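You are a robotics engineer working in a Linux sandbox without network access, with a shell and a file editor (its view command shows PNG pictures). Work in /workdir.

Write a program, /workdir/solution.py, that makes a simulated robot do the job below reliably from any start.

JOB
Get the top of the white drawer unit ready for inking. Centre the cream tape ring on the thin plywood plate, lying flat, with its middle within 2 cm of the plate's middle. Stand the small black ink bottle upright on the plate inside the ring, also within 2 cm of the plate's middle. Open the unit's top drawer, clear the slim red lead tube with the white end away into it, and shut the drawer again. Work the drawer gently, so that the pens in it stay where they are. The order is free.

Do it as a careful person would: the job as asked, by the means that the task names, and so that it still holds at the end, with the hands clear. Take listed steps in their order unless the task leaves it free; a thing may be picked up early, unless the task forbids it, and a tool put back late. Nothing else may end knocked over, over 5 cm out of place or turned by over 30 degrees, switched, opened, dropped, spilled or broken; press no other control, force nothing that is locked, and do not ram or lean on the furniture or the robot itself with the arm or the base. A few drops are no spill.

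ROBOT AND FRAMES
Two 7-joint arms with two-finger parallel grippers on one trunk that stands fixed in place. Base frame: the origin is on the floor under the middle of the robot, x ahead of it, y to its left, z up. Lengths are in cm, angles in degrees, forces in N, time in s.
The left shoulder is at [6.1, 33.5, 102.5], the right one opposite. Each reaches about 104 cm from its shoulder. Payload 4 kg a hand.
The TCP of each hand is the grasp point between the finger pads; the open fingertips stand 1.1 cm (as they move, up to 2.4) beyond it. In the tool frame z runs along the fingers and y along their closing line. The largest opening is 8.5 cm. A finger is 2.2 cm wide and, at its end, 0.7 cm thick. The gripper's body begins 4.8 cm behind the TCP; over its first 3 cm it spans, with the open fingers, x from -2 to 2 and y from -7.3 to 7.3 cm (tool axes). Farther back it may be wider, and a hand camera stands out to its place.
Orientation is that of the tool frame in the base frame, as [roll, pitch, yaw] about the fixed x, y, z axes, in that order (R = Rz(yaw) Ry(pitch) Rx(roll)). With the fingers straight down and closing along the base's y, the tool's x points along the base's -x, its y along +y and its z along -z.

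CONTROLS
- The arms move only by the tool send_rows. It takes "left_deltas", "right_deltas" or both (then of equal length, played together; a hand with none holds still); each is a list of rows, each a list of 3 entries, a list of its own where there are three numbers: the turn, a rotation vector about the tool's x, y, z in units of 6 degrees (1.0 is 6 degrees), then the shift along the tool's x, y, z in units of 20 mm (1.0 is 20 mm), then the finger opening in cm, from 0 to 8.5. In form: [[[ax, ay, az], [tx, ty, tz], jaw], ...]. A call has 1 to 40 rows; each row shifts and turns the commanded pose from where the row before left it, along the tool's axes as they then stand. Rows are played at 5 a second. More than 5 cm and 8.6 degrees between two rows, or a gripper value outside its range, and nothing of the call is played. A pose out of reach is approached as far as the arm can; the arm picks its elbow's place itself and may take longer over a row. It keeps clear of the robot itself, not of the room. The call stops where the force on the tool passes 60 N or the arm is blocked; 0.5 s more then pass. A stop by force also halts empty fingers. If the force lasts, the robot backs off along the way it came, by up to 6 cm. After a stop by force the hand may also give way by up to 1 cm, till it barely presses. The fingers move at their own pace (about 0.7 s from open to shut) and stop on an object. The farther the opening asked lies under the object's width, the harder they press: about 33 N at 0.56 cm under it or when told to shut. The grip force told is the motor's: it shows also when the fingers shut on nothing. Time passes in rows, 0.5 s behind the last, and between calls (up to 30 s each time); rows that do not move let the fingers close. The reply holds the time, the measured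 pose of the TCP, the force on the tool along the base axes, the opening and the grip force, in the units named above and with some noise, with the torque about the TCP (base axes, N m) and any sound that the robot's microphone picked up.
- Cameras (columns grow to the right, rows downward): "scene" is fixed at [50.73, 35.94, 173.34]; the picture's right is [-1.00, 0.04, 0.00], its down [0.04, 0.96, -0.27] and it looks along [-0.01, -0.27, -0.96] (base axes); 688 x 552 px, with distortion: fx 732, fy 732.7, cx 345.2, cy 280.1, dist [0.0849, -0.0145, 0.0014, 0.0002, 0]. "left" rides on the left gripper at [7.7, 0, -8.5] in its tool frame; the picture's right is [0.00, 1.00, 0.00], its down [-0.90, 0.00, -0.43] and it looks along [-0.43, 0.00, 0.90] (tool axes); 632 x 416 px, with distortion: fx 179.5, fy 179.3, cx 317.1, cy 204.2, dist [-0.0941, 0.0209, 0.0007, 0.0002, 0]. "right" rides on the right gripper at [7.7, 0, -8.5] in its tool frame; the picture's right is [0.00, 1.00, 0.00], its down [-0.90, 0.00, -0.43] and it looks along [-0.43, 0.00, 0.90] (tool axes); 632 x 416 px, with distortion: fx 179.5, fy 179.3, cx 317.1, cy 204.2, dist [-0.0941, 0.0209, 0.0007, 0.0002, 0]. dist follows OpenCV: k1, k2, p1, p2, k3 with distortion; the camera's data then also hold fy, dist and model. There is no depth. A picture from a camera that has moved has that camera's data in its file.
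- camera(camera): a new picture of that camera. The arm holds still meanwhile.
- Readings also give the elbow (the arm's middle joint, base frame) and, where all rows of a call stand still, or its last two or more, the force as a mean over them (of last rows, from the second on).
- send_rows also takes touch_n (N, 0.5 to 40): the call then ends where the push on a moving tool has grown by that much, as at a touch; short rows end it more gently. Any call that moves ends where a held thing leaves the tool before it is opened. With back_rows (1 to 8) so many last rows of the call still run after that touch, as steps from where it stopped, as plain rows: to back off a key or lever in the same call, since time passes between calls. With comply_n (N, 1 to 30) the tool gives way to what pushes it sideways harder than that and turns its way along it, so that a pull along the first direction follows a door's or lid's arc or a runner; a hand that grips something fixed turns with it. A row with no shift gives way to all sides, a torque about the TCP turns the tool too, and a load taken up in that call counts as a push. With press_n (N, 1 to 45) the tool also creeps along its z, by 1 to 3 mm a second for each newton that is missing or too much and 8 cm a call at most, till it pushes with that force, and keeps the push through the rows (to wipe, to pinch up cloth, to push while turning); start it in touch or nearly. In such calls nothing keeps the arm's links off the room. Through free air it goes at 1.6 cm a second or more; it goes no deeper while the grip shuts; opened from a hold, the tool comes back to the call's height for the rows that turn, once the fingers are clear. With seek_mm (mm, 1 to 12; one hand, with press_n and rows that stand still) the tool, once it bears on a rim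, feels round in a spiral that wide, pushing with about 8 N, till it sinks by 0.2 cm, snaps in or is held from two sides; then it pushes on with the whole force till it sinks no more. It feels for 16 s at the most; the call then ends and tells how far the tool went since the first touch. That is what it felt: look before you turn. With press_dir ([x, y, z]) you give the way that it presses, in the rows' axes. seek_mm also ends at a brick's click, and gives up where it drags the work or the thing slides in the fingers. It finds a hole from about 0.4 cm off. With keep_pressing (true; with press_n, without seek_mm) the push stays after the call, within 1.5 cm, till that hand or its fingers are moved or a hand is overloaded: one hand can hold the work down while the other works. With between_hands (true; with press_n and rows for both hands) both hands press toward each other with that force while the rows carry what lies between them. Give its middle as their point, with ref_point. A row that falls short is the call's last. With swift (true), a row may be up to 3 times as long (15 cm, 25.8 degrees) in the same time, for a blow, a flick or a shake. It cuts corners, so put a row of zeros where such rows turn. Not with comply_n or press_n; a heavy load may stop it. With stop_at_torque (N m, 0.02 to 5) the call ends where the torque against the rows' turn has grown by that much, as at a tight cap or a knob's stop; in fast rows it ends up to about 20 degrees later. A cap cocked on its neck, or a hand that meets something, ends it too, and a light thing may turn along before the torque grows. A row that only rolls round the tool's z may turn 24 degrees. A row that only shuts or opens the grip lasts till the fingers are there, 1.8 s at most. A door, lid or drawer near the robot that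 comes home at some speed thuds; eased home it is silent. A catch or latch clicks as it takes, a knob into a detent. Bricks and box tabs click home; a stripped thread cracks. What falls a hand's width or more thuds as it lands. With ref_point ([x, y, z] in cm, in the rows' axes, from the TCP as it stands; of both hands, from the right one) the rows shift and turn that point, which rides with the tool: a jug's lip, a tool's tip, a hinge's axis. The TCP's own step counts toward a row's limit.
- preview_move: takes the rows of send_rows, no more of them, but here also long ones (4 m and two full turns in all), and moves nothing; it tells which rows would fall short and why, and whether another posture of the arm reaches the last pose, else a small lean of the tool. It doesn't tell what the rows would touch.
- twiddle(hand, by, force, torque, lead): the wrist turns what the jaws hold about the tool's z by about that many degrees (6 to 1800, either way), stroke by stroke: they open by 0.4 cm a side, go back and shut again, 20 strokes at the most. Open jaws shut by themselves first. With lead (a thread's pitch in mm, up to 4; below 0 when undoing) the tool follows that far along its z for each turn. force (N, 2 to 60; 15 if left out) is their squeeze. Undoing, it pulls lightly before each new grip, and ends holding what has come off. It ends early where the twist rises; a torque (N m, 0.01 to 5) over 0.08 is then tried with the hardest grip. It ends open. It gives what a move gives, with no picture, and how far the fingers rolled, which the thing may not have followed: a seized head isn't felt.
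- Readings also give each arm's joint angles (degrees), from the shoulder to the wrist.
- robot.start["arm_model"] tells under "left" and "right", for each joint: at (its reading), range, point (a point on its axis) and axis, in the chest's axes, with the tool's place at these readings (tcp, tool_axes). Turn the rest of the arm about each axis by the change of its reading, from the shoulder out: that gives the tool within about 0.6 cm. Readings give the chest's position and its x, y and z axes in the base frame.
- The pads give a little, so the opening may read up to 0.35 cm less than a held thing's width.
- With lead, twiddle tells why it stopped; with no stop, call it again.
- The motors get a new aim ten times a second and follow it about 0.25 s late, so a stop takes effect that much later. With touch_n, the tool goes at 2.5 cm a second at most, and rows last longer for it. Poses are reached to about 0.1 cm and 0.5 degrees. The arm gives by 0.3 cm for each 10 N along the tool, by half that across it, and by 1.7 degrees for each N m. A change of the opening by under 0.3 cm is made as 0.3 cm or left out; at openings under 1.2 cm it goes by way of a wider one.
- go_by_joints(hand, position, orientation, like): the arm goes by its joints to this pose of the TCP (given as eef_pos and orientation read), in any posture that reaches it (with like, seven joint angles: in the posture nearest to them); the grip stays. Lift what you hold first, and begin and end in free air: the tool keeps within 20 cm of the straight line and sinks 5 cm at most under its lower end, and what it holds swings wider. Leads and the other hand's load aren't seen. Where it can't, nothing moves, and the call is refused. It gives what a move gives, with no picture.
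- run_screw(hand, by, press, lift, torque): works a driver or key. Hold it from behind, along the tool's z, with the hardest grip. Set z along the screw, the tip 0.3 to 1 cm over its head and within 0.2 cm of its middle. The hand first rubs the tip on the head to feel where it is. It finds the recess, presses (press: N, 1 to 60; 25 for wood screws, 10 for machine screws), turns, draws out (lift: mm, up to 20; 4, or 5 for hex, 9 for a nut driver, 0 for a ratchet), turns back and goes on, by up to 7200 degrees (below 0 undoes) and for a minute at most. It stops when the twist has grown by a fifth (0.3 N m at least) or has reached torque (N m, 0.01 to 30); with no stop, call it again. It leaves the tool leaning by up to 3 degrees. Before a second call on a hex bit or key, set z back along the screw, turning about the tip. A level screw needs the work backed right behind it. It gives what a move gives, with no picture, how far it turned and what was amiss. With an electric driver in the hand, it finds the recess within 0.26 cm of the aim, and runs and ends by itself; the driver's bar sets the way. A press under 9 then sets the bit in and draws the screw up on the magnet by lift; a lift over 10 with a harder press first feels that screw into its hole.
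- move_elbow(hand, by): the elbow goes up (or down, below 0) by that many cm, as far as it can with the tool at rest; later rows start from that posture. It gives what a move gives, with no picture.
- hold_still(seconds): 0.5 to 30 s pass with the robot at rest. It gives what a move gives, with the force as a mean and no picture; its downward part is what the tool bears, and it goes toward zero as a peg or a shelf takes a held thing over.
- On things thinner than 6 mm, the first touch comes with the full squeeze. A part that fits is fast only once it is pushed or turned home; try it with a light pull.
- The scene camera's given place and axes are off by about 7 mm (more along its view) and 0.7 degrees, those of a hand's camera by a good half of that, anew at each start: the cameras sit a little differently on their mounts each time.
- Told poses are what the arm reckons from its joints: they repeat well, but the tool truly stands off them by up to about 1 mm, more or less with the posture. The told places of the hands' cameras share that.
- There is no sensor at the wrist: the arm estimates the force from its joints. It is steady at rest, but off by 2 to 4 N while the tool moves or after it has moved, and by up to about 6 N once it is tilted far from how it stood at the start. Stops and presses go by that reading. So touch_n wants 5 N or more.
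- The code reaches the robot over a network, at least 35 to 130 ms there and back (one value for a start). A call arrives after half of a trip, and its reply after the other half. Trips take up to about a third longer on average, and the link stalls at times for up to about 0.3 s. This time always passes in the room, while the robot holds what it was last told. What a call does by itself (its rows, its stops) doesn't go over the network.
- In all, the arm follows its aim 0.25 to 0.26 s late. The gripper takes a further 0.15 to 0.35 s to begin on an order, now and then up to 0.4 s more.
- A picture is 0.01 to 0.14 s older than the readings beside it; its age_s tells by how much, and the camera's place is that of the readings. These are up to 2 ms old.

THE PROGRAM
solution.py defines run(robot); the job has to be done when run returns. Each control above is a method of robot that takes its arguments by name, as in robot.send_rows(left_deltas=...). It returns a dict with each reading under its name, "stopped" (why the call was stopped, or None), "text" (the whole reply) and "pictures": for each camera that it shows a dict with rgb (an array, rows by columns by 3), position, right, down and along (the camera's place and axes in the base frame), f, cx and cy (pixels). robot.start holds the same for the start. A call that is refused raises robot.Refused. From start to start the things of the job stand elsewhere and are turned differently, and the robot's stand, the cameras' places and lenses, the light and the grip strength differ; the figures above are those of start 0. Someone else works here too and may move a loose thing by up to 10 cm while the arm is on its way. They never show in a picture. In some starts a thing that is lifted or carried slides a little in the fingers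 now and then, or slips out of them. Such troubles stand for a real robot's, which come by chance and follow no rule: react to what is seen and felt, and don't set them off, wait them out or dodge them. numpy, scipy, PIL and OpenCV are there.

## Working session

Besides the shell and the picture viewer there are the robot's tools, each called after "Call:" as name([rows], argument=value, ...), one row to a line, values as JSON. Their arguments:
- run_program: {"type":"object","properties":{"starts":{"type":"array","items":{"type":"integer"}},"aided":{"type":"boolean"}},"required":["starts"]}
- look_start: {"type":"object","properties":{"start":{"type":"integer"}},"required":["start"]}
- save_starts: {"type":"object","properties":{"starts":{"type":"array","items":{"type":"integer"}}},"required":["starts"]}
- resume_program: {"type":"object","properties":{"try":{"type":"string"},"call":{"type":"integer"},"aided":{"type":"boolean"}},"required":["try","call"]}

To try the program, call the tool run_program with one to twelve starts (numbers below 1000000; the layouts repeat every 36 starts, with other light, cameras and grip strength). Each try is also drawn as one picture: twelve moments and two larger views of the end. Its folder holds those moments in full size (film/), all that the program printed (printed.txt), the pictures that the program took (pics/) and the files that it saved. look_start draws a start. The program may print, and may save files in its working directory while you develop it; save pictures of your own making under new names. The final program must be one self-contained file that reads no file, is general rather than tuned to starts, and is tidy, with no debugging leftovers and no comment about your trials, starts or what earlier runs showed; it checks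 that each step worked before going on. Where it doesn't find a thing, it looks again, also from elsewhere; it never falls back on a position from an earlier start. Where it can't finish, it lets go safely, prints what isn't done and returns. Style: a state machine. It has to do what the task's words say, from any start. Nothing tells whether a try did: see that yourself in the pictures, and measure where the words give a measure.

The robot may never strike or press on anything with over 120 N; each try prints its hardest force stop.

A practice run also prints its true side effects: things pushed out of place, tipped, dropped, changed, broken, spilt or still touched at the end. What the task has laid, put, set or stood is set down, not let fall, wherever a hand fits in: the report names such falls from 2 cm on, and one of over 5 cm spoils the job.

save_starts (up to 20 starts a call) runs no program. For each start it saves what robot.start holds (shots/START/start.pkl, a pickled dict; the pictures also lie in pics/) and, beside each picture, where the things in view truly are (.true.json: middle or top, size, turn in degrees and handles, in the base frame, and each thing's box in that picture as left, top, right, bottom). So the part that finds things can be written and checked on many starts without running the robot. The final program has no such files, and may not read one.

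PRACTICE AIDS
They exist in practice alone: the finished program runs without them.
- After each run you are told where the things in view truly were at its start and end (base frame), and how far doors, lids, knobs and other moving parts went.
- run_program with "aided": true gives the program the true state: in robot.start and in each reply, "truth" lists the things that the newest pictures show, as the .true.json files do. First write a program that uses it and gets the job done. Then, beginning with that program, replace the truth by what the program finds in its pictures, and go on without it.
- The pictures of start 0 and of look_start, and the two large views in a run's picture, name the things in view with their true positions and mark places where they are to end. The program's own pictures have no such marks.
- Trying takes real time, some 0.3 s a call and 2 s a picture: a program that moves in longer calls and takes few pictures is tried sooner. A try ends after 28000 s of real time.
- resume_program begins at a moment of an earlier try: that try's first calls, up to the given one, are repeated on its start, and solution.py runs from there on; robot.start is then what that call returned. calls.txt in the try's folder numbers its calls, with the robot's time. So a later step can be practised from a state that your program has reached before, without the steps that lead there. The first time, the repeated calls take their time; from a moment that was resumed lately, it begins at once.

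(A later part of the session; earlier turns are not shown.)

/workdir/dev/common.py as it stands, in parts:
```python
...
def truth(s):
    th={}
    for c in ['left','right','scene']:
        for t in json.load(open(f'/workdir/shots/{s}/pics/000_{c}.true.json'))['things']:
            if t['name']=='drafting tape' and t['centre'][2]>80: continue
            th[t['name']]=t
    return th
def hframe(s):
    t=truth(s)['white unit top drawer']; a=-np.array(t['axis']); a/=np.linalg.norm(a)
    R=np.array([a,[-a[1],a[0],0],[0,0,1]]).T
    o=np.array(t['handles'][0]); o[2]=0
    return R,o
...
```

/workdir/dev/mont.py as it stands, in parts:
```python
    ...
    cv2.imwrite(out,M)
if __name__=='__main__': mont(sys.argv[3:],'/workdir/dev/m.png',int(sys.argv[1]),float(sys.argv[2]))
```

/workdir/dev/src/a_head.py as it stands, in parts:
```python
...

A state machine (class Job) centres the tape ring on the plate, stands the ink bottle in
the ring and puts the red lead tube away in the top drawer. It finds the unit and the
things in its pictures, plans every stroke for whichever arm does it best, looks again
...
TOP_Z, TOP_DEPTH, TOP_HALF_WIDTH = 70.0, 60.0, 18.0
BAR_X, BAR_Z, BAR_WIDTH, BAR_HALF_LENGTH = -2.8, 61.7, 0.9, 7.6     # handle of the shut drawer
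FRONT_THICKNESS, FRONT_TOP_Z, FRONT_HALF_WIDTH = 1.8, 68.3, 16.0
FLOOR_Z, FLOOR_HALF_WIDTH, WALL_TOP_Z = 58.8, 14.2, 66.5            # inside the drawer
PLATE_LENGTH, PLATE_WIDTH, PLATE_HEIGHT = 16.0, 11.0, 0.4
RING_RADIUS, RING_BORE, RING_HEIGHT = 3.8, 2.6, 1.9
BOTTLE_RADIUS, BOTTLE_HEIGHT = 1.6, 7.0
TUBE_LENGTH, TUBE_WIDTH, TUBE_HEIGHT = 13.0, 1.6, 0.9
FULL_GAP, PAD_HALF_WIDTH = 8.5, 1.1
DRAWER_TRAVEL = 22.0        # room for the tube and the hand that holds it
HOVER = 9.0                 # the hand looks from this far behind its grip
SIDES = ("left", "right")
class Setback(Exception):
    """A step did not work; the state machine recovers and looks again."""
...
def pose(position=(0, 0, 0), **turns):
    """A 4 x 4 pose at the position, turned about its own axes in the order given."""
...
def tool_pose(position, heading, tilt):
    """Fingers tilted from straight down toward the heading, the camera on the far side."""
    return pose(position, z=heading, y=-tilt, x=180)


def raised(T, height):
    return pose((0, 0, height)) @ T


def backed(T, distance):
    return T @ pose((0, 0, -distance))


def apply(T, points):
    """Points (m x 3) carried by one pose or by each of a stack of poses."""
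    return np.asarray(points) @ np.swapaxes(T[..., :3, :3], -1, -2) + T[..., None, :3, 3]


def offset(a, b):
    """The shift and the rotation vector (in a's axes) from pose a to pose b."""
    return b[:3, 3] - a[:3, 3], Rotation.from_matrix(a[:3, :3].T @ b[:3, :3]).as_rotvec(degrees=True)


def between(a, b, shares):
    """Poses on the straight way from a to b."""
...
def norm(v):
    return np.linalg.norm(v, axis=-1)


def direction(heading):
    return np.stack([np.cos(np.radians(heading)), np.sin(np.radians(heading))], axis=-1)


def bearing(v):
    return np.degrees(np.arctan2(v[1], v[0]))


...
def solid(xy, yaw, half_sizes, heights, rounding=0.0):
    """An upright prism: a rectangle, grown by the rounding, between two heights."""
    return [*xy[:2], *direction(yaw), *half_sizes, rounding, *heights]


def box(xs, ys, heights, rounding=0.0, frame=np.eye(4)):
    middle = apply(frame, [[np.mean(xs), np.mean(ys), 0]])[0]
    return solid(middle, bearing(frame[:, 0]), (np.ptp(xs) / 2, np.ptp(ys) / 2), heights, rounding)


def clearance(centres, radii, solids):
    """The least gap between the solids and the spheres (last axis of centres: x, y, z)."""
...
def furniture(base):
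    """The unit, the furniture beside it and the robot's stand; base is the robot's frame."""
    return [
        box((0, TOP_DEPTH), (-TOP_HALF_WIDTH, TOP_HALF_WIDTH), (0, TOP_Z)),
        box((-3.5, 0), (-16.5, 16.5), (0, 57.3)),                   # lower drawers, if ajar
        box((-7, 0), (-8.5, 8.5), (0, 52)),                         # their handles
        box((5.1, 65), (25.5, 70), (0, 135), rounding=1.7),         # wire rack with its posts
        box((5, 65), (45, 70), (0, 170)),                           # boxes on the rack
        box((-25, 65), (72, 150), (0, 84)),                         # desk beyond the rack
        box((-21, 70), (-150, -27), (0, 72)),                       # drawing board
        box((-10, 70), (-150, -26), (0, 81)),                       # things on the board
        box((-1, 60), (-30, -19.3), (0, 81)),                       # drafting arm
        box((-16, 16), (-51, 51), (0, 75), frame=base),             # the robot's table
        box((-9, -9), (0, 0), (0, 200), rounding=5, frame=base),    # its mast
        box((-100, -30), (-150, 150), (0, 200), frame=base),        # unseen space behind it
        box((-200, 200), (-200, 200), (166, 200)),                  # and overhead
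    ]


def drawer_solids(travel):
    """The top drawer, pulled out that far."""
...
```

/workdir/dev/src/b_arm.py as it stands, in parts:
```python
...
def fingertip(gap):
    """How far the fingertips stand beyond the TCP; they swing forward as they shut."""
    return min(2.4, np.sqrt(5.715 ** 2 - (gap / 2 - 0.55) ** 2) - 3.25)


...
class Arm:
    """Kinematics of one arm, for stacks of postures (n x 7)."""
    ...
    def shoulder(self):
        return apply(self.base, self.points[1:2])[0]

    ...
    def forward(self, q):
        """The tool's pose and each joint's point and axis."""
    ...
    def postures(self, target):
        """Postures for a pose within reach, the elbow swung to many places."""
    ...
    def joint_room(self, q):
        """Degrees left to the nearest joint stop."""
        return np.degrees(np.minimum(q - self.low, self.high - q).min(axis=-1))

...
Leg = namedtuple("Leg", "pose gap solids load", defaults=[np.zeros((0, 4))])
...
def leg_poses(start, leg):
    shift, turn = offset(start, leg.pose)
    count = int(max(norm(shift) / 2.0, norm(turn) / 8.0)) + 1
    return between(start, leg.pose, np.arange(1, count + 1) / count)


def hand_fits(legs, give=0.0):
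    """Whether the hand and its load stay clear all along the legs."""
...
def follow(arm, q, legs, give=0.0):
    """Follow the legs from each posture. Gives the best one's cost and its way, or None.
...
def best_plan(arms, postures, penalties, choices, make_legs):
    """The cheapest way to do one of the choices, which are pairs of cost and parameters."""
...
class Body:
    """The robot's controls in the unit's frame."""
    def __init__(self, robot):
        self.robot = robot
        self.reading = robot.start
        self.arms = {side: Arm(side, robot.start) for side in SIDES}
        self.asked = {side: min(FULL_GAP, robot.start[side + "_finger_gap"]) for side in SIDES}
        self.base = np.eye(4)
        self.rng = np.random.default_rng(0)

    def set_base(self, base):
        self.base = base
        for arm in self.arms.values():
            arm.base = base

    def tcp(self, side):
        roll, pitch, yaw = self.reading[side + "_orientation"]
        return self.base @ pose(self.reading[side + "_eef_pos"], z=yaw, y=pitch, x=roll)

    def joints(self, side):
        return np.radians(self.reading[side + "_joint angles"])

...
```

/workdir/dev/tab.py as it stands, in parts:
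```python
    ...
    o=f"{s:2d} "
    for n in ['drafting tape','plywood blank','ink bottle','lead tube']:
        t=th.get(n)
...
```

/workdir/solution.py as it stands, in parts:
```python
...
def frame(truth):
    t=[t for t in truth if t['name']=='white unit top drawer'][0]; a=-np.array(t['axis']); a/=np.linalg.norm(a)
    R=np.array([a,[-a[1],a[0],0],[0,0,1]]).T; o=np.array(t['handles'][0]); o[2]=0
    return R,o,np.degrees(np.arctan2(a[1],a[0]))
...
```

View /workdir/dev/m.png

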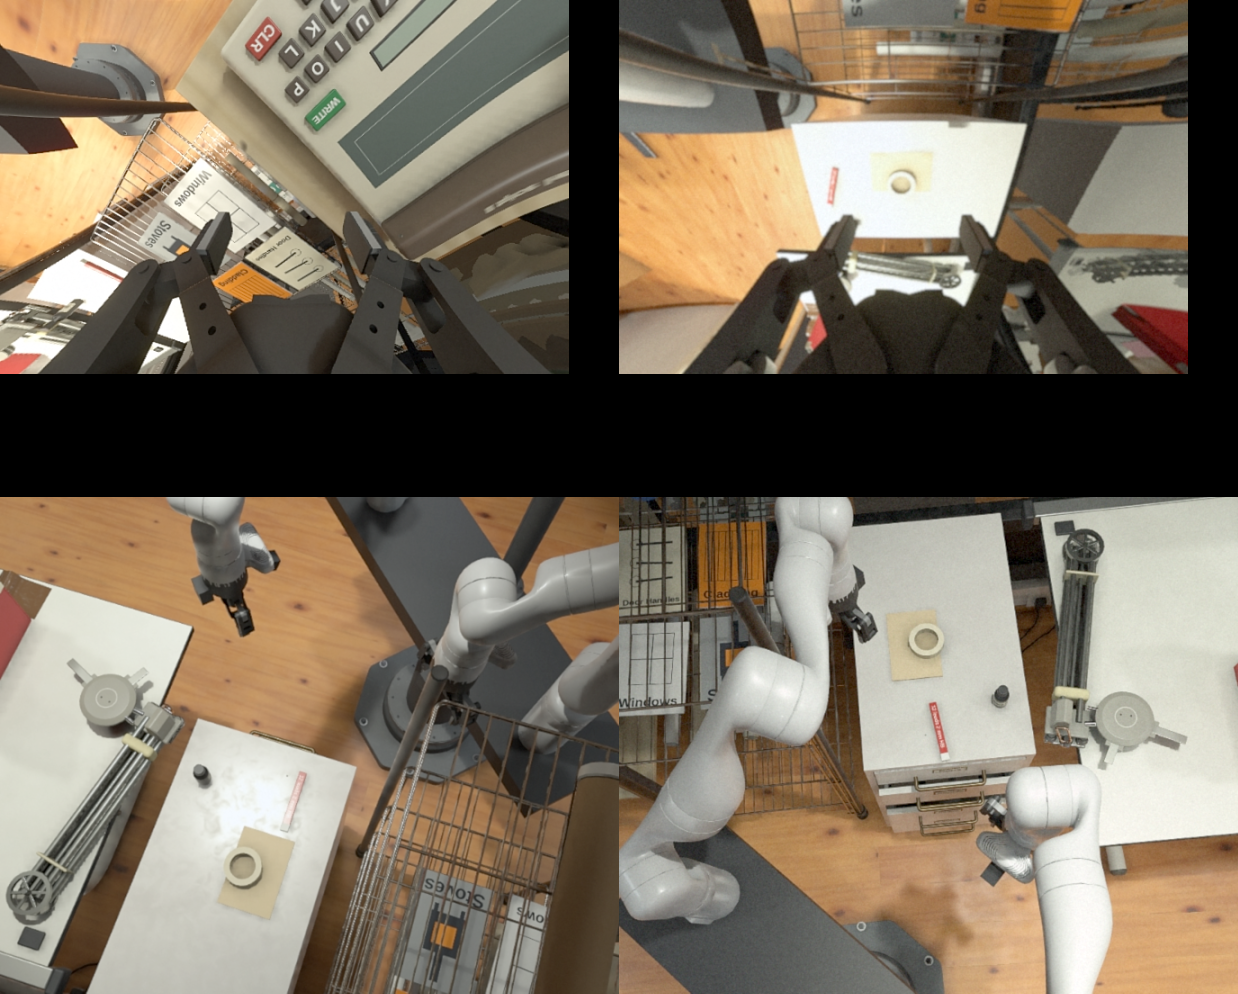

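```bash
cd /workdir/dev/src; sed -i 's/box((-9, -9), (0, 0), (0, 200), rounding=5, frame=base),    # its mast/box((-5, -5), (0, 0), (0, 200), rounding=5, frame=base),    # its mast/' a_head.py
python3 - <<'E'
s=open('b_arm.py').read()
s=s.replace("return between(start, leg.pose, np.arange(1, count + 1) / count)","return between(start, leg.pose, np.linspace(0, 1, count + 1))")
open('b_arm.py','w').write(s)
E
cat > c_vision.py <<'E'
# Where a thing is: its middle, its turn, the height it rests on, and how far off it was seen.
Thing = namedtuple("Thing", "xy yaw base distance lying", defaults=[False])


E
cat > d_job.py <<'E'
# ------------------------------------------------------------------------------- strokes

def pinch(xy, lowest, heading, tilt, width):
    """The pose that has the upright line through xy well within the pads' faces.

    The fingertips, shut to the width, reach down to the lowest height.
    """
    sin, cos, tip = np.sin(np.radians(tilt)), np.cos(np.radians(tilt)), fingertip(width)
    ahead = tip * sin + np.sign(tilt) * (PAD_HALF_WIDTH * (cos - 1) - 0.4 * abs(sin))
    height = lowest + tip * cos + PAD_HALF_WIDTH * abs(sin)
    return tool_pose([*(xy - ahead * direction(heading)), height], heading, tilt)


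def load_spheres(grip, centres, radius):
    """Spheres of a held thing in the tool's frame."""
    return np.c_[apply(np.linalg.inv(grip), centres), np.full(len(centres), radius)]


def round_choices():
    """Ways to grip a round thing: swing from the line to the shoulder, tilt, lift."""
    return [(0.03 * tilt + abs(swing) / 90 + 1.5 * high, (swing, tilt, high))
            for tilt in (0, 12, 24, 34, 42, 48, 53, 57, 61) for high in (False, True)
            for swing in (0, 15, -15, 30, -30, 50, -50, 75, -75, 105, -105, 140, -140, 180)]


def thing_solid(name, thing):
    """What the hand has to keep clear of."""
    half_sizes, rounding, height = {
        "plate": ((PLATE_LENGTH / 2, PLATE_WIDTH / 2), 0.2, PLATE_HEIGHT),
        "ring": ((0, 0), RING_RADIUS + 0.3, RING_HEIGHT),
        "bottle": ((0, 0), BOTTLE_RADIUS + 0.6, BOTTLE_HEIGHT + 0.4),
        "tube": ((TUBE_LENGTH / 2, TUBE_WIDTH / 2), 0.3, TUBE_HEIGHT),
    }[name]
    if thing.lying:
        half_sizes, height = (BOTTLE_HEIGHT / 2 - BOTTLE_RADIUS, 0), 2 * BOTTLE_RADIUS + 0.2
    return solid(thing.xy, thing.yaw, half_sizes, (thing.base, thing.base + height), rounding)


# --------------------------------------------------------------------------- state machine

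class State(Enum):
    FIND_UNIT = auto()
    SURVEY = auto()
    CHOOSE = auto()
    OPEN_DRAWER = auto()
    STOW_TUBE = auto()
    SHUT_DRAWER = auto()
    CENTRE_RING = auto()
    STAND_BOTTLE = auto()
    RECOVER = auto()
    FINISH = auto()
    END = auto()


class Job:
    TRIES = 5

    def __init__(self, robot):
        self.robot = robot
        self.body = Body(robot)
        self.side = "right"         # the arm that worked last
        self.things = {}
        self.travel = 0.0           # how far the drawer stands out
        self.tries = Counter()
        self.checked = False        # nothing was touched since the last survey

    def run(self):
        state = State.FIND_UNIT
        while state is not State.END:
            try:
                state = getattr(self, state.name.lower())()
            except Setback as setback:
                print(f"{state.name}: {setback}")
                self.tries[State.RECOVER] += 1
                state = State.RECOVER if self.tries[State.RECOVER] < 15 else State.FINISH

    # ---- knowledge of the scene

    def solids(self, without=None, travel=None):
        travel = self.travel if travel is None else travel
        return (furniture(self.body.base) + drawer_solids(travel)
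                + [thing_solid(name, thing) for name, thing in self.things.items() if name != without])

    def free_solids(self):
        """All that a hand on its way has to pass, the handle included."""
        bar = BAR_X - self.travel
        return self.solids() + [box((bar, -self.travel), (-BAR_HALF_LENGTH, BAR_HALF_LENGTH),
                                    (BAR_Z - 0.5, BAR_Z + 0.5), rounding=0.5)]

    def off_centre(self, name):
        if name not in self.things or "plate" not in self.things:
            return np.inf
        return norm(self.things[name].xy - self.things["plate"].xy)

    def tube_stowed(self):
        return "tube" in self.things and self.things["tube"].base < WALL_TOP_Z

    def ring_done(self):
        return self.off_centre("ring") < 1.2

    def bottle_done(self):
        return (self.off_centre("bottle") < 1.7 and self.ring_done() and not self.things["bottle"].lying
                and norm(self.things["bottle"].xy - self.things["ring"].xy) < RING_BORE - BOTTLE_RADIUS + 0.3)

    # ---- motions shared by the states

    def plan(self, choices, make_legs):
        body = self.body
        penalties = {side: 0.0 if side == self.side else 1.0 for side in SIDES}
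        plan = best_plan(body.arms, {side: body.joints(side) for side in SIDES}, penalties, choices, make_legs)
        if plan is None:
            raise Setback("no arm has a clear way to do it")
        return plan

    def go_to_start(self, plan):
        self.body.travel(plan.arm.side, plan.postures, self.free_solids())
        self.side = plan.arm.side

    def view_from(self, aim, roll=0, distance=28):
        """Aim a hand's camera at the point and look."""
        solids = self.free_solids()

        def make_legs(arm, heading, tilt, turn):
            T = tool_pose((0, 0, 0), heading, tilt) @ pose(z=turn)
            T[:3, 3] = aim - apply(T @ self.eyes.mounts[arm.side], [[0, 0, distance]])[0]
            return [Leg(T, FULL_GAP, solids)]

        choices = [(abs(heading) / 25 + abs(tilt - 45) / 15, (heading, tilt, turn))
                   for heading in range(-80, 81, 20) for tilt in (15, 30, 45, 55) for turn in {roll, -roll}]
        self.go_to_start(self.plan(choices, make_legs))
        if self.body.asked[self.side] < FULL_GAP:
            self.body.grip(self.side, FULL_GAP)
        return self.look()

    def approach(self, name, choices, make_legs):
        """Hover behind the grip and look, till the legs suit what is seen there."""
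        for _ in range(4):
            plan = self.plan(choices, make_legs)
            self.go_to_start(plan)
            if name not in self.look():
                raise Setback(f"the {name} is not seen where it was")
            legs = make_legs(plan.arm, *plan.choice)
            here = [legs[0]._replace(pose=self.body.tcp(self.side))] + legs
            shift, turn = offset(here[0].pose, legs[0].pose)
            if (norm(shift) < 2 and norm(turn) < 10 and hand_fits(here, give=0.05)
                    and follow(plan.arm, (self.body.joints(self.side)[None], np.zeros(1)), here, give=0.8)):
                return legs
        raise Setback(f"the hand does not get in place over the {name}")

    def move(self, target, **options):
        stopped = self.body.move(self.side, target, **options)
        if stopped:
            raise Setback(f"the {self.side} hand was stopped: {stopped}")

    def feel(self, target, pace, force):
        """Go toward the pose till something bears; gives the distance that is left."""
        left = norm(target[:3, 3] - self.body.tcp(self.side)[:3, 3])
        for _ in range(4):
            stopped = self.body.move(self.side, target, pace=pace, ease=False, touch_n=force)
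            before, left = left, norm(target[:3, 3] - self.body.tcp(self.side)[:3, 3])
            if not stopped or left < 0.45 or before - left < 0.25:
                break
        return left

    def holds(self, width):
        return (width - 0.6 < self.body.gap(self.side) < width + 0.5
                and self.body.reading[self.side + "_finger_force"] > 5)

    def take(self, name, hover, grip, width):
        """From the hover, bring the open fingers round the thing and shut them on it."""
        self.checked = False
        if abs(self.body.asked[self.side] - grip.gap) > 0.1:
            self.body.grip(self.side, grip.gap)
        self.move(between(grip.pose, hover.pose, [0.6])[0])
        if self.feel(grip.pose, pace=0.5, force=9) > 0.5:
            raise Setback(f"the fingers met something on the way to the {name}")
        self.body.grip(self.side, width - 1.0)
        if not self.holds(width):
            raise Setback(f"the fingers missed the {name}")

    def transfer(self, name, legs, width):
        """Take the thing, carry it, set it down and draw back."""
        hover, grip, *carry, drop, away = legs
        self.take(name, hover, grip, width)
        del self.things[name]
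        for leg in carry:
            self.move(leg.pose, pace=1.5)
            if not self.holds(width):
                raise Setback(f"the {name} slipped out")
        self.move(between(drop.pose, carry[-1].pose, [min(1, 3 / norm(offset(drop.pose, carry[-1].pose)[0]))])[0])
        if self.feel(raised(drop.pose, -0.2), pace=0.25, force=6) > 1.3:
            raise Setback(f"the {name} does not come down")
        self.body.grip(self.side, away.gap)
        self.move(away.pose, pace=1.5)
        self.look()

    def round_legs(self, name, goal, width, gap, lowest, lift):
        """Makes the legs that take the ring or the bottle to the goal."""
        def make_legs(arm, swing, tilt, high):
            thing, solids = self.things[name], self.solids(without=name)
            grip, drop = (pinch(xy, base + lowest, bearing(xy - arm.shoulder[:2]) + swing, tilt, width)
                          for xy, base in ((thing.xy, thing.base), goal()))
            rim = thing.xy + (width / 2 - 0.3) * direction(np.arange(0, 360, 30))
            load = load_spheres(grip, np.c_[rim, np.full(len(rim), thing.base)], 0.6)
            level = TOP_Z + (BOTTLE_HEIGHT + 1.5 if high else lift)
            return [Leg(backed(grip, HOVER), gap, solids), Leg(grip, gap, solids),
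                    Leg(raised(grip, level - thing.base), width, solids),
                    Leg(raised(drop, level - goal()[1]), width, solids, load),
                    Leg(drop, width, solids), Leg(backed(drop, HOVER), gap, solids)]
        return make_legs

    def slide_drawer(self, goal):
        """Grip the handle and bring the hand to the goal; gives the legs for what follows."""
        def make_legs(arm, tilt, roll, swing):
            start, end = (tool_pose((BAR_X - travel, 0, BAR_Z), 0, tilt) @ pose(z=roll, y=swing)
                          @ pose((0, 0, 1.2 - fingertip(BAR_WIDTH))) for travel in (self.travel, goal))
            before, after = self.solids(), self.solids(travel=goal)
            return [Leg(backed(start, 6), 2.8, before), Leg(start, 2.8, before),
                    Leg(end, BAR_WIDTH, self.solids(travel=0)), Leg(backed(end, 5), 2.8, after)]

        choices = [(abs(tilt - 62) / 20 + abs(swing) / 30, (tilt, roll, swing))
                   for tilt in (46, 54, 62, 72, 82) for roll in (90, -90) for swing in (0, 15, -15, 30, -30, 42, -42)]
        hover, grip, end, away = self.approach("handle", choices, make_legs)
        self.take("handle", hover, grip, BAR_WIDTH)
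        return end, away

    def glide(self, travel):
        """Slide the gripped drawer smoothly, so that nothing in it shifts."""
        here = self.body.tcp(self.side)
        self.move(pose((self.travel - travel, 0, 0)) @ here, pace=0.82)
        if not self.holds(BAR_WIDTH):
            raise Setback("the handle slipped out")
        self.travel += here[0, 3] - self.body.tcp(self.side)[0, 3]

    def release_handle(self, away):
        self.body.grip(self.side, away.gap)
        self.move(away.pose, pace=1.5)
        self.look()

    # ---- states

    def survey(self):
        self.view_from((7, 0, TOP_Z))
        if not self.tries[State.SURVEY]:
            self.view_from((12, 0, TOP_Z), roll=70)
        self.tries[State.SURVEY] += 1
        self.checked = True
        return State.CHOOSE

    def choose(self):
        steps = []
        if not self.tube_stowed() and "tube" in self.things:
            steps.append(State.STOW_TUBE if self.travel > DRAWER_TRAVEL - 1.5 else State.OPEN_DRAWER)
        elif self.travel > 0.35:
            steps.append(State.SHUT_DRAWER)
        if not self.ring_done():
            steps.append(State.CENTRE_RING)
        elif not self.bottle_done():
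            steps.append(State.STAND_BOTTLE)
        steps = [step for step in steps if self.tries[step] < self.TRIES]
        if not steps:
            return State.FINISH if self.checked else State.SURVEY
        step = min(steps, key=lambda step: self.tries[step])
        self.tries[step] += 1
        return step

    def open_drawer(self):
        _, away = self.slide_drawer(DRAWER_TRAVEL)
        self.glide(DRAWER_TRAVEL)
        self.release_handle(away)
        return State.CHOOSE

    def shut_drawer(self):
        end, away = self.slide_drawer(0.0)
        self.glide(1.2)
        self.feel(pose((0.4, 0, 0)) @ end.pose, pace=0.15, force=8)
        self.release_handle(away)
        return State.CHOOSE

    def stow_tube(self):
        self.view_from((-self.travel / 2 - 3, 0, FLOOR_Z), distance=33)
        spots = self.free_spots()

        def make_legs(arm, flip, tilt, shift, skew, spot, turned, high):
            tube, solids = self.things["tube"], self.solids(without="tube")
            along = tube.yaw + flip
            grip = pinch(tube.xy + shift * direction(along), tube.base + 0.15, along + skew, tilt, TUBE_WIDTH)
            drop = pinch(spot + shift * direction(turned), FLOOR_Z + 0.15, turned, tilt, TUBE_WIDTH)
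            line = tube.xy + np.outer(np.linspace(-6, 6, 7), direction(along + skew))
            load = load_spheres(grip, np.c_[line, np.full(len(line), tube.base + 0.7)], 1.3)
            level = TOP_Z + (BOTTLE_HEIGHT + 1.5 if high else 1.8)
            over = raised(drop, level - FLOOR_Z)
            edge = pose((min(grip[0, 3], 7) - over[0, 3], 0, 0)) @ over
            gap = 4.5 + abs(skew) / 15
            return [Leg(backed(grip, HOVER), gap, solids), Leg(grip, gap, solids),
                    Leg(raised(grip, level - tube.base), TUBE_WIDTH, solids),
                    Leg(edge, TUBE_WIDTH, solids, load), Leg(over, TUBE_WIDTH, solids, load),
                    Leg(drop, TUBE_WIDTH, solids), Leg(raised(drop, 14), 3.2, solids)]

        choices = [(abs(tilt) / 25 + abs(shift) / 2 + abs(skew) / 8 + cost + 1.5 * high,
                    (flip, tilt, shift, skew, spot, turned, high))
                   for flip, tilt, shift, skew, (cost, spot), turned, high in itertools.product(
                       (0, 180), (0, 12, 22, 32, 42, -12, -22), (0, -2, 2), (0, 20, -20, 38, -38),
                       spots, (0, 180), (False, True))]
        self.transfer("tube", self.approach("tube", choices, make_legs), TUBE_WIDTH)
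        return State.CHOOSE

    def centre_ring(self):
        width = 2 * RING_RADIUS
        make_legs = self.round_legs("ring", lambda: (self.things["plate"].xy, TOP_Z + PLATE_HEIGHT),
                                    width, FULL_GAP, lowest=0.45, lift=1.7)
        self.transfer("ring", self.approach("ring", round_choices(), make_legs), width)
        return State.CHOOSE

    def stand_bottle(self):
        width = 2 * BOTTLE_RADIUS
        make_legs = self.round_legs("bottle", lambda: (self.things["ring"].xy, TOP_Z + PLATE_HEIGHT),
                                    width, 7.0, lowest=RING_HEIGHT + 0.45, lift=3.3)
        self.transfer("bottle", self.approach("bottle", round_choices(), make_legs), width)
        return State.CHOOSE

    def recover(self):
        body = self.body
        body.grip(self.side, min(FULL_GAP, body.gap(self.side) + 2.5))
        if body.tcp(self.side)[2, 3] < TOP_Z + 9:
            body.move(self.side, backed(body.tcp(self.side), 6), pace=1.0)
        self.look()
        return State.SURVEY

    def finish(self):
        done = {"the tape ring is not centred on the plate": self.ring_done(),
                "the ink bottle does not stand in the ring": self.bottle_done(),
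                "the lead tube is not in the drawer": self.tube_stowed(),
                "the drawer is not shut": self.travel <= 0.35}
        missing = [words for words, ok in done.items() if not ok]
        print("Not done: " + "; ".join(missing) + "." if missing else "The job is done.")
        return State.END


def run(robot):
    Job(robot).run()
E
cat > z_aided.py <<'E'


# ---- development stand-in for the eyes (uses the practice aid) ----
import pickle, types, time
class Aided(Job):
    def find_unit(self):
        t=[t for t in self.robot.start['truth'] if t['name']=='white unit top drawer'][0]
        a=-np.array(t['axis']); a/=norm(a)
        o=np.array(t['handles'][0])+a*(t['now']-BAR_X); o[2]=0
        self.body.set_base(np.linalg.inv(pose(o,z=bearing(a))))
        self.eyes=types.SimpleNamespace(mounts={})
        for s in SIDES:
            p=self.robot.start['pictures'][s]; C=pose(p['position']); C[:3,:3]=np.array([p['right'],p['down'],p['along']]).T
            self.eyes.mounts[s]=np.linalg.inv(self.body.tcp(s))@self.body.base@C
        self.n=0; self.read(self.robot.start['truth'])
        return State.SURVEY
    def read(self,truth):
        B=self.body.base; seen=set()
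        for t in truth:
            p=apply(B,[t['centre']])[0]
            if t['name']=='white unit top drawer': self.travel=t['now']; seen.add('handle')
            n={'drafting tape':'ring','plywood blank':'plate','ink bottle':'bottle','lead tube':'tube'}.get(t['name'])
            if not n or abs(p[1])>19 or p[2]>85: continue
            if n=='tube' and p[2]<68 and p[1]>4: continue
            self.things[n]=Thing(p[:2],t['yaw']+bearing(B[:,0]),t['foot_top_z'][0],20,n=='bottle' and t['tilt']>45); seen.add(n)
        return seen
    def look(self):
        r=self.robot.camera(camera=self.side); self.n+=1
        seen=self.read(r['truth'])
        pic=dict(r['pictures'][self.side])
        pickle.dump(dict(pic=pic,truth=r['truth'],side=self.side,reading={k:v for k,v in self.body.reading.items() if k not in('pictures','truth','text')},base=self.body.base,things={k:tuple(v) for k,v in self.things.items()},travel=self.travel,seen=seen),open(f'look_{self.n:02d}.pkl','wb'))
        print('  look',self.n,self.side,round(self.travel,2),{k:(v.xy.round(1).tolist(),round(v.yaw),v.base) for k,v in self.things.items() if k in seen})
        return seen
    def free_spots(self):
        return [(abs(x-10)/4,np.array([FRONT_THICKNESS-self.travel+x,-6.5])) for x in (8.5,10,11.5)]
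E
cat > z_trace.py <<'E'


# ---- development trace ----
import time as _time
def _trace():
    op=Job.plan
    def plan(self,*a):
        t=_time.process_time(); p=op(self,*a)
        print('  plan',p.arm.side,[np.round(c,1).tolist() if not isinstance(c,bool) else c for c in p.choice],'cost %.1f'%p.cost,'q',np.degrees(p.postures[0]).round().astype(int).tolist(),'cpu %.1f'%(_time.process_time()-t)); return p
    Job.plan=plan
    osend=Body.send
    def send(self,side,rows,**k):
        s=osend(self,side,rows,**k); r=self.reading
        print('    t%.0f'%r['clock'],side[0],len(rows),k or '',self.tcp(side)[:3,3].round(2).tolist(),'F',r[side+'_force'],'gap',r[side+'_finger_gap'],r[side+'_finger_force'],s or '',[l for l in r['text'].split('\n') if 'sound' in l or 'heard' in l] or ''); return s
    Body.send=send
    oh=Body.hop
    def hop(self,side,goal):
        q=self.joints(side); oh(self,side,goal)
        print('    t%.0f hop'%self.reading['clock'],side,np.degrees(goal-q).round().astype(int).tolist(),'err %.1f'%np.degrees(np.abs(goal-self.joints(side)).max()))
    Body.hop=hop
    for s in State:
        f=getattr(Job,s.name.lower(),None)
        if f and s is not State.CHOOSE:
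            def g(self,f=f,s=s):
                print('==',s.name); return f(self)
            setattr(Job,s.name.lower(),g)
_trace()
E
cd ..; cat > build.sh <<'E'
#!/bin/bash
cd /workdir/dev/src
case $1 in
aided) cat a_head.py b_arm.py c_vision.py d_job.py z_trace.py z_aided.py > /workdir/solution.py; echo -e "\ndef run(robot):\n    Aided(robot).run()" >> /workdir/solution.py;;
trace) cat a_head.py b_arm.py c_vision.py d_job.py z_trace.py z_dump.py > /workdir/solution.py;;
final) cat a_head.py b_arm.py c_vision.py d_job.py > /workdir/solution.py;;
esac
E
chmod +x build.sh; ./build.sh aided
cat > mock.py <<'E'
"""Kinematic mock of the robot with perfect perception: checks planning on all layouts."""
import sys,io,contextlib,time,os
os.environ['OPENBLAS_NUM_THREADS']='1'
import numpy as np
import common
src=''.join(open('/workdir/dev/src/'+f).read() for f in('a_head.py','b_arm.py','c_vision.py','d_job.py','z_trace.py','z_aided.py'))
exec(compile(src,'sol','exec'))
class Mock:
    class Refused(Exception): pass
    def __init__(m,s,shake=0,seed=0):
        m.start=dict(common.start(s)); m.th=common.truth(s); m.start['truth']=list(m.th.values())
        m.arms={h:Arm(h,m.start) for h in SIDES}; m.q={h:np.radians(m.start[h+'_joint angles']) for h in SIDES}
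        m.gap={h:8.5 for h in SIDES}; m.held=None; m.t=0; m.worst=99; m.job=None
        if shake:
            rng=np.random.default_rng(seed); R,o=common.hframe(s)
            n=rng.choice(['lead tube','ink bottle','drafting tape']); t=m.th[n]
            for _ in range(200):
                p=np.array(t['centre'])+np.r_[direction(rng.uniform(0,360))*rng.uniform(4,10),0]; u=R.T@(p-o); yaw=t['yaw']+(rng.uniform(-30,30) if n=='lead tube' else 0)
                pts=p[:2]+(np.outer(np.linspace(-6,6,7),direction(yaw)) if n=='lead tube' else np.zeros((1,2))); r={'lead tube':1,'ink bottle':1.8,'drafting tape':4}[n]
                U=(np.c_[pts,pts[:,0]*0]-o)@R
                if U[:,0].min()<3.4+r or abs(U[:,1]).max()>18-r: continue
                sol=[solid(v['centre'],v['yaw'],np.array(v['size'][:2])/2,(0,100)) for k,v in m.th.items() if k!=n and k in('lead tube','ink bottle','drafting tape','plywood blank') and not(n=='drafting tape' and k=='plywood blank')]
                if clearance(np.c_[pts,pts[:,0]*0+70],r,sol)>0.5: t['centre']=p.tolist(); t['yaw']=yaw; print('moved',n,u.round(1),round(yaw)); break
    def reply(m,stopped=None):
        r=dict(stopped=stopped,text='',clock=m.t)
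        for h in SIDES:
            T=m.arms[h].forward(m.q[h])[0][0]
            r[h+'_eef_pos']=T[:3,3].tolist(); r[h+'_orientation']=Rotation.from_matrix(T[:3,:3]).as_euler('xyz',degrees=True).tolist()
            r[h+'_joint angles']=np.degrees(m.q[h]).tolist(); r[h+'_finger_gap']=m.gap[h]; r[h+'_finger_force']=30 if m.held else 0; r[h+'_force']=[]
        return r
    def send_rows(m,left_deltas=None,right_deltas=None,**k):
        h='left' if left_deltas else 'right'; a=m.arms[h]; T=a.forward(m.q[h])[0][0]; m.t+=0.6
        for r,t,j in left_deltas or right_deltas:
            assert norm(np.array(r))*6<=8.6 and norm(np.array(t))*2<=5
            D=pose(np.array(t)*2); D[:3,:3]=Rotation.from_rotvec(np.array(r)*6,degrees=True).as_matrix(); T0=T; T=T@D; m.t+=0.2
            m.q[h]=a.step(m.q[h][None],T,3)[0]
            if a.joint_room(m.q[h])<0: print('LIMIT!',np.degrees(m.q[h]).round())
            if m.held and j>m.gap[h]: m.held=None
            if not m.held:
                if j<m.gap[h]-0.1:
                    for n,w in(('lead tube',1.6),('ink bottle',3.2),('drafting tape',7.6),('white unit top drawer',.9)):
                        t_=m.th[n]; c=np.array(t_['handles'][0] if 'handles' in t_ else t_['centre'])
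                        if norm(c-apply(T,[[0,0,1.2]])[0])<3.5 and j<w: m.held=n; j=w; t_['yaw']=bearing(T[:,1])+90
                m.gap[h]=j
            elif m.held=='white unit top drawer':
                t_=m.th[m.held]; ax=np.array(t_['axis']); ax=ax/norm(ax); d=max((T-T0)[:3,3]@ax,-t_['now']); t_['now']+=d; t_['handles']=[(t_['handles'][0]+d*ax).tolist()]
            else:
                t_=m.th[m.held]; M=T@np.linalg.inv(T0); c=apply(M,[t_['centre']])[0]; dz=c[2]-t_['centre'][2]
                t_['centre']=c.tolist(); t_['yaw']+=bearing(M[:,0]); t_['foot_top_z']=[z+dz for z in t_['foot_top_z']]
        if not m.held or m.held!='white unit top drawer':
            for n in('lead tube','ink bottle','drafting tape'):
                if n!=m.held:
                    f=m.th[n]['foot_top_z']; z=min((58.8,70.0,70.4),key=lambda z:abs(z-f[0]-0.15)); m.th[n]['foot_top_z']=[z,z+f[1]-f[0]]
        return m.reply()
    def go_by_joints(m,hand,position,orientation,like):
        q=np.radians(like); m.t+=0.8+np.degrees(np.abs(q-m.q[hand]).max())/20; m.q[hand]=q; return m.reply()
    def camera(m,camera): return dict(truth=list(m.th.values()),pictures={camera:{}})
pickle=types.SimpleNamespace(dump=lambda *a:None); open_=open; open=lambda *a:None
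def one(a):
    s,shake=a; buf=io.StringIO(); t=time.process_time()
    with contextlib.redirect_stdout(buf):
        m=Mock(s,shake,s+100*shake)
        try: Aided(m).run()
        except Exception as e:
            import traceback; print('CRASH',traceback.format_exc())
    o=buf.getvalue(); open_(f'/tmp/mock_{s}_{shake}.txt','w').write(o)
    L=o.split('\n'); out=[]; st=''
    for l in L:
        if l.startswith('=='): st=l[3:7]; last=None
        elif l.startswith('  plan'): last=l; out.append(st+':'+l.split()[1][0]+l[l.index('['):l.index('] cost')+1].replace(' ','').replace('False','F')) if st not in('SURV',) else out.append(l.split()[1][0])
        elif l and not l.startswith(' '): out.append('<'+l[:70]+'>')
    return f'{s} t{m.t:.0f} cpu{time.process_time()-t:.0f} hops{o.count(" hop ")} '+' '.join(out)
if __name__=='__main__':
    from multiprocessing import Pool
    shake=int(sys.argv[1]); S=[int(x) for x in sys.argv[2:]] or range(36)
    with Pool(2) as p:
        for r in p.imap(one,[(s,shake) for s in S]): print(r[:420],flush=True)
E
timeout 570 python3 mock.py 0 0 1 2 3 4 5
```

```text
0 t150 cpu2 hops22 r r OPEN:r[62,-90,30] STOW:r[40,45,0] STOW:r[0,0,0,0,[-10.2,-6.5],180,F] SHUT:r[54,-90,30] CENT:r[0,48,F] STAN:r[0,34,F] r <The job is done.>
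1 t149 cpu2 hops18 r r OPEN:r[62,-90,0] STOW:r[0,45,0] STOW:l[180,0,0,0,[-11.7,-6.5],0,F] SHUT:l[62,90,0] CENT:l[0,0,F] STAN:l[0,0,F] l <The job is done.>
2 t157 cpu3 hops23 r r OPEN:r[62,-90,15] STOW:r[20,45,0] STOW:l[180,0,0,0,[-10.2,-6.5],180,F] SHUT:l[54,-90,0] CENT:l[30,24,F] STAN:l[30,12,F] l <The job is done.>
3 t162 cpu2 hops26 r r OPEN:r[62,-90,30] STOW:r[40,45,0] STOW:l[0,0,0,0,[-10.2,-6.5],180,F] SHUT:l[46,-90,0] CENT:l[0,12,F] STAN:l[0,12,F] l <The job is done.>
4 t164 cpu3 hops22 r r OPEN:r[62,-90,30] STOW:l[0,45,0] STOW:l[0,0,0,0,[-10.2,-6.5],180,F] SHUT:l[46,-90,0] CENT:l[0,12,F] STAN:l[0,12,F] l <The job is done.>
5 t145 cpu2 hops18 r r OPEN:r[46,-90,0] STOW:r[0,45,0] STOW:r[180,22,0,0,[-8.7,-6.5],0,F] SHUT:r[46,-90,0] CENT:r[0,48,F] STAN:r[-30,53,F] r <The job is done.>
```

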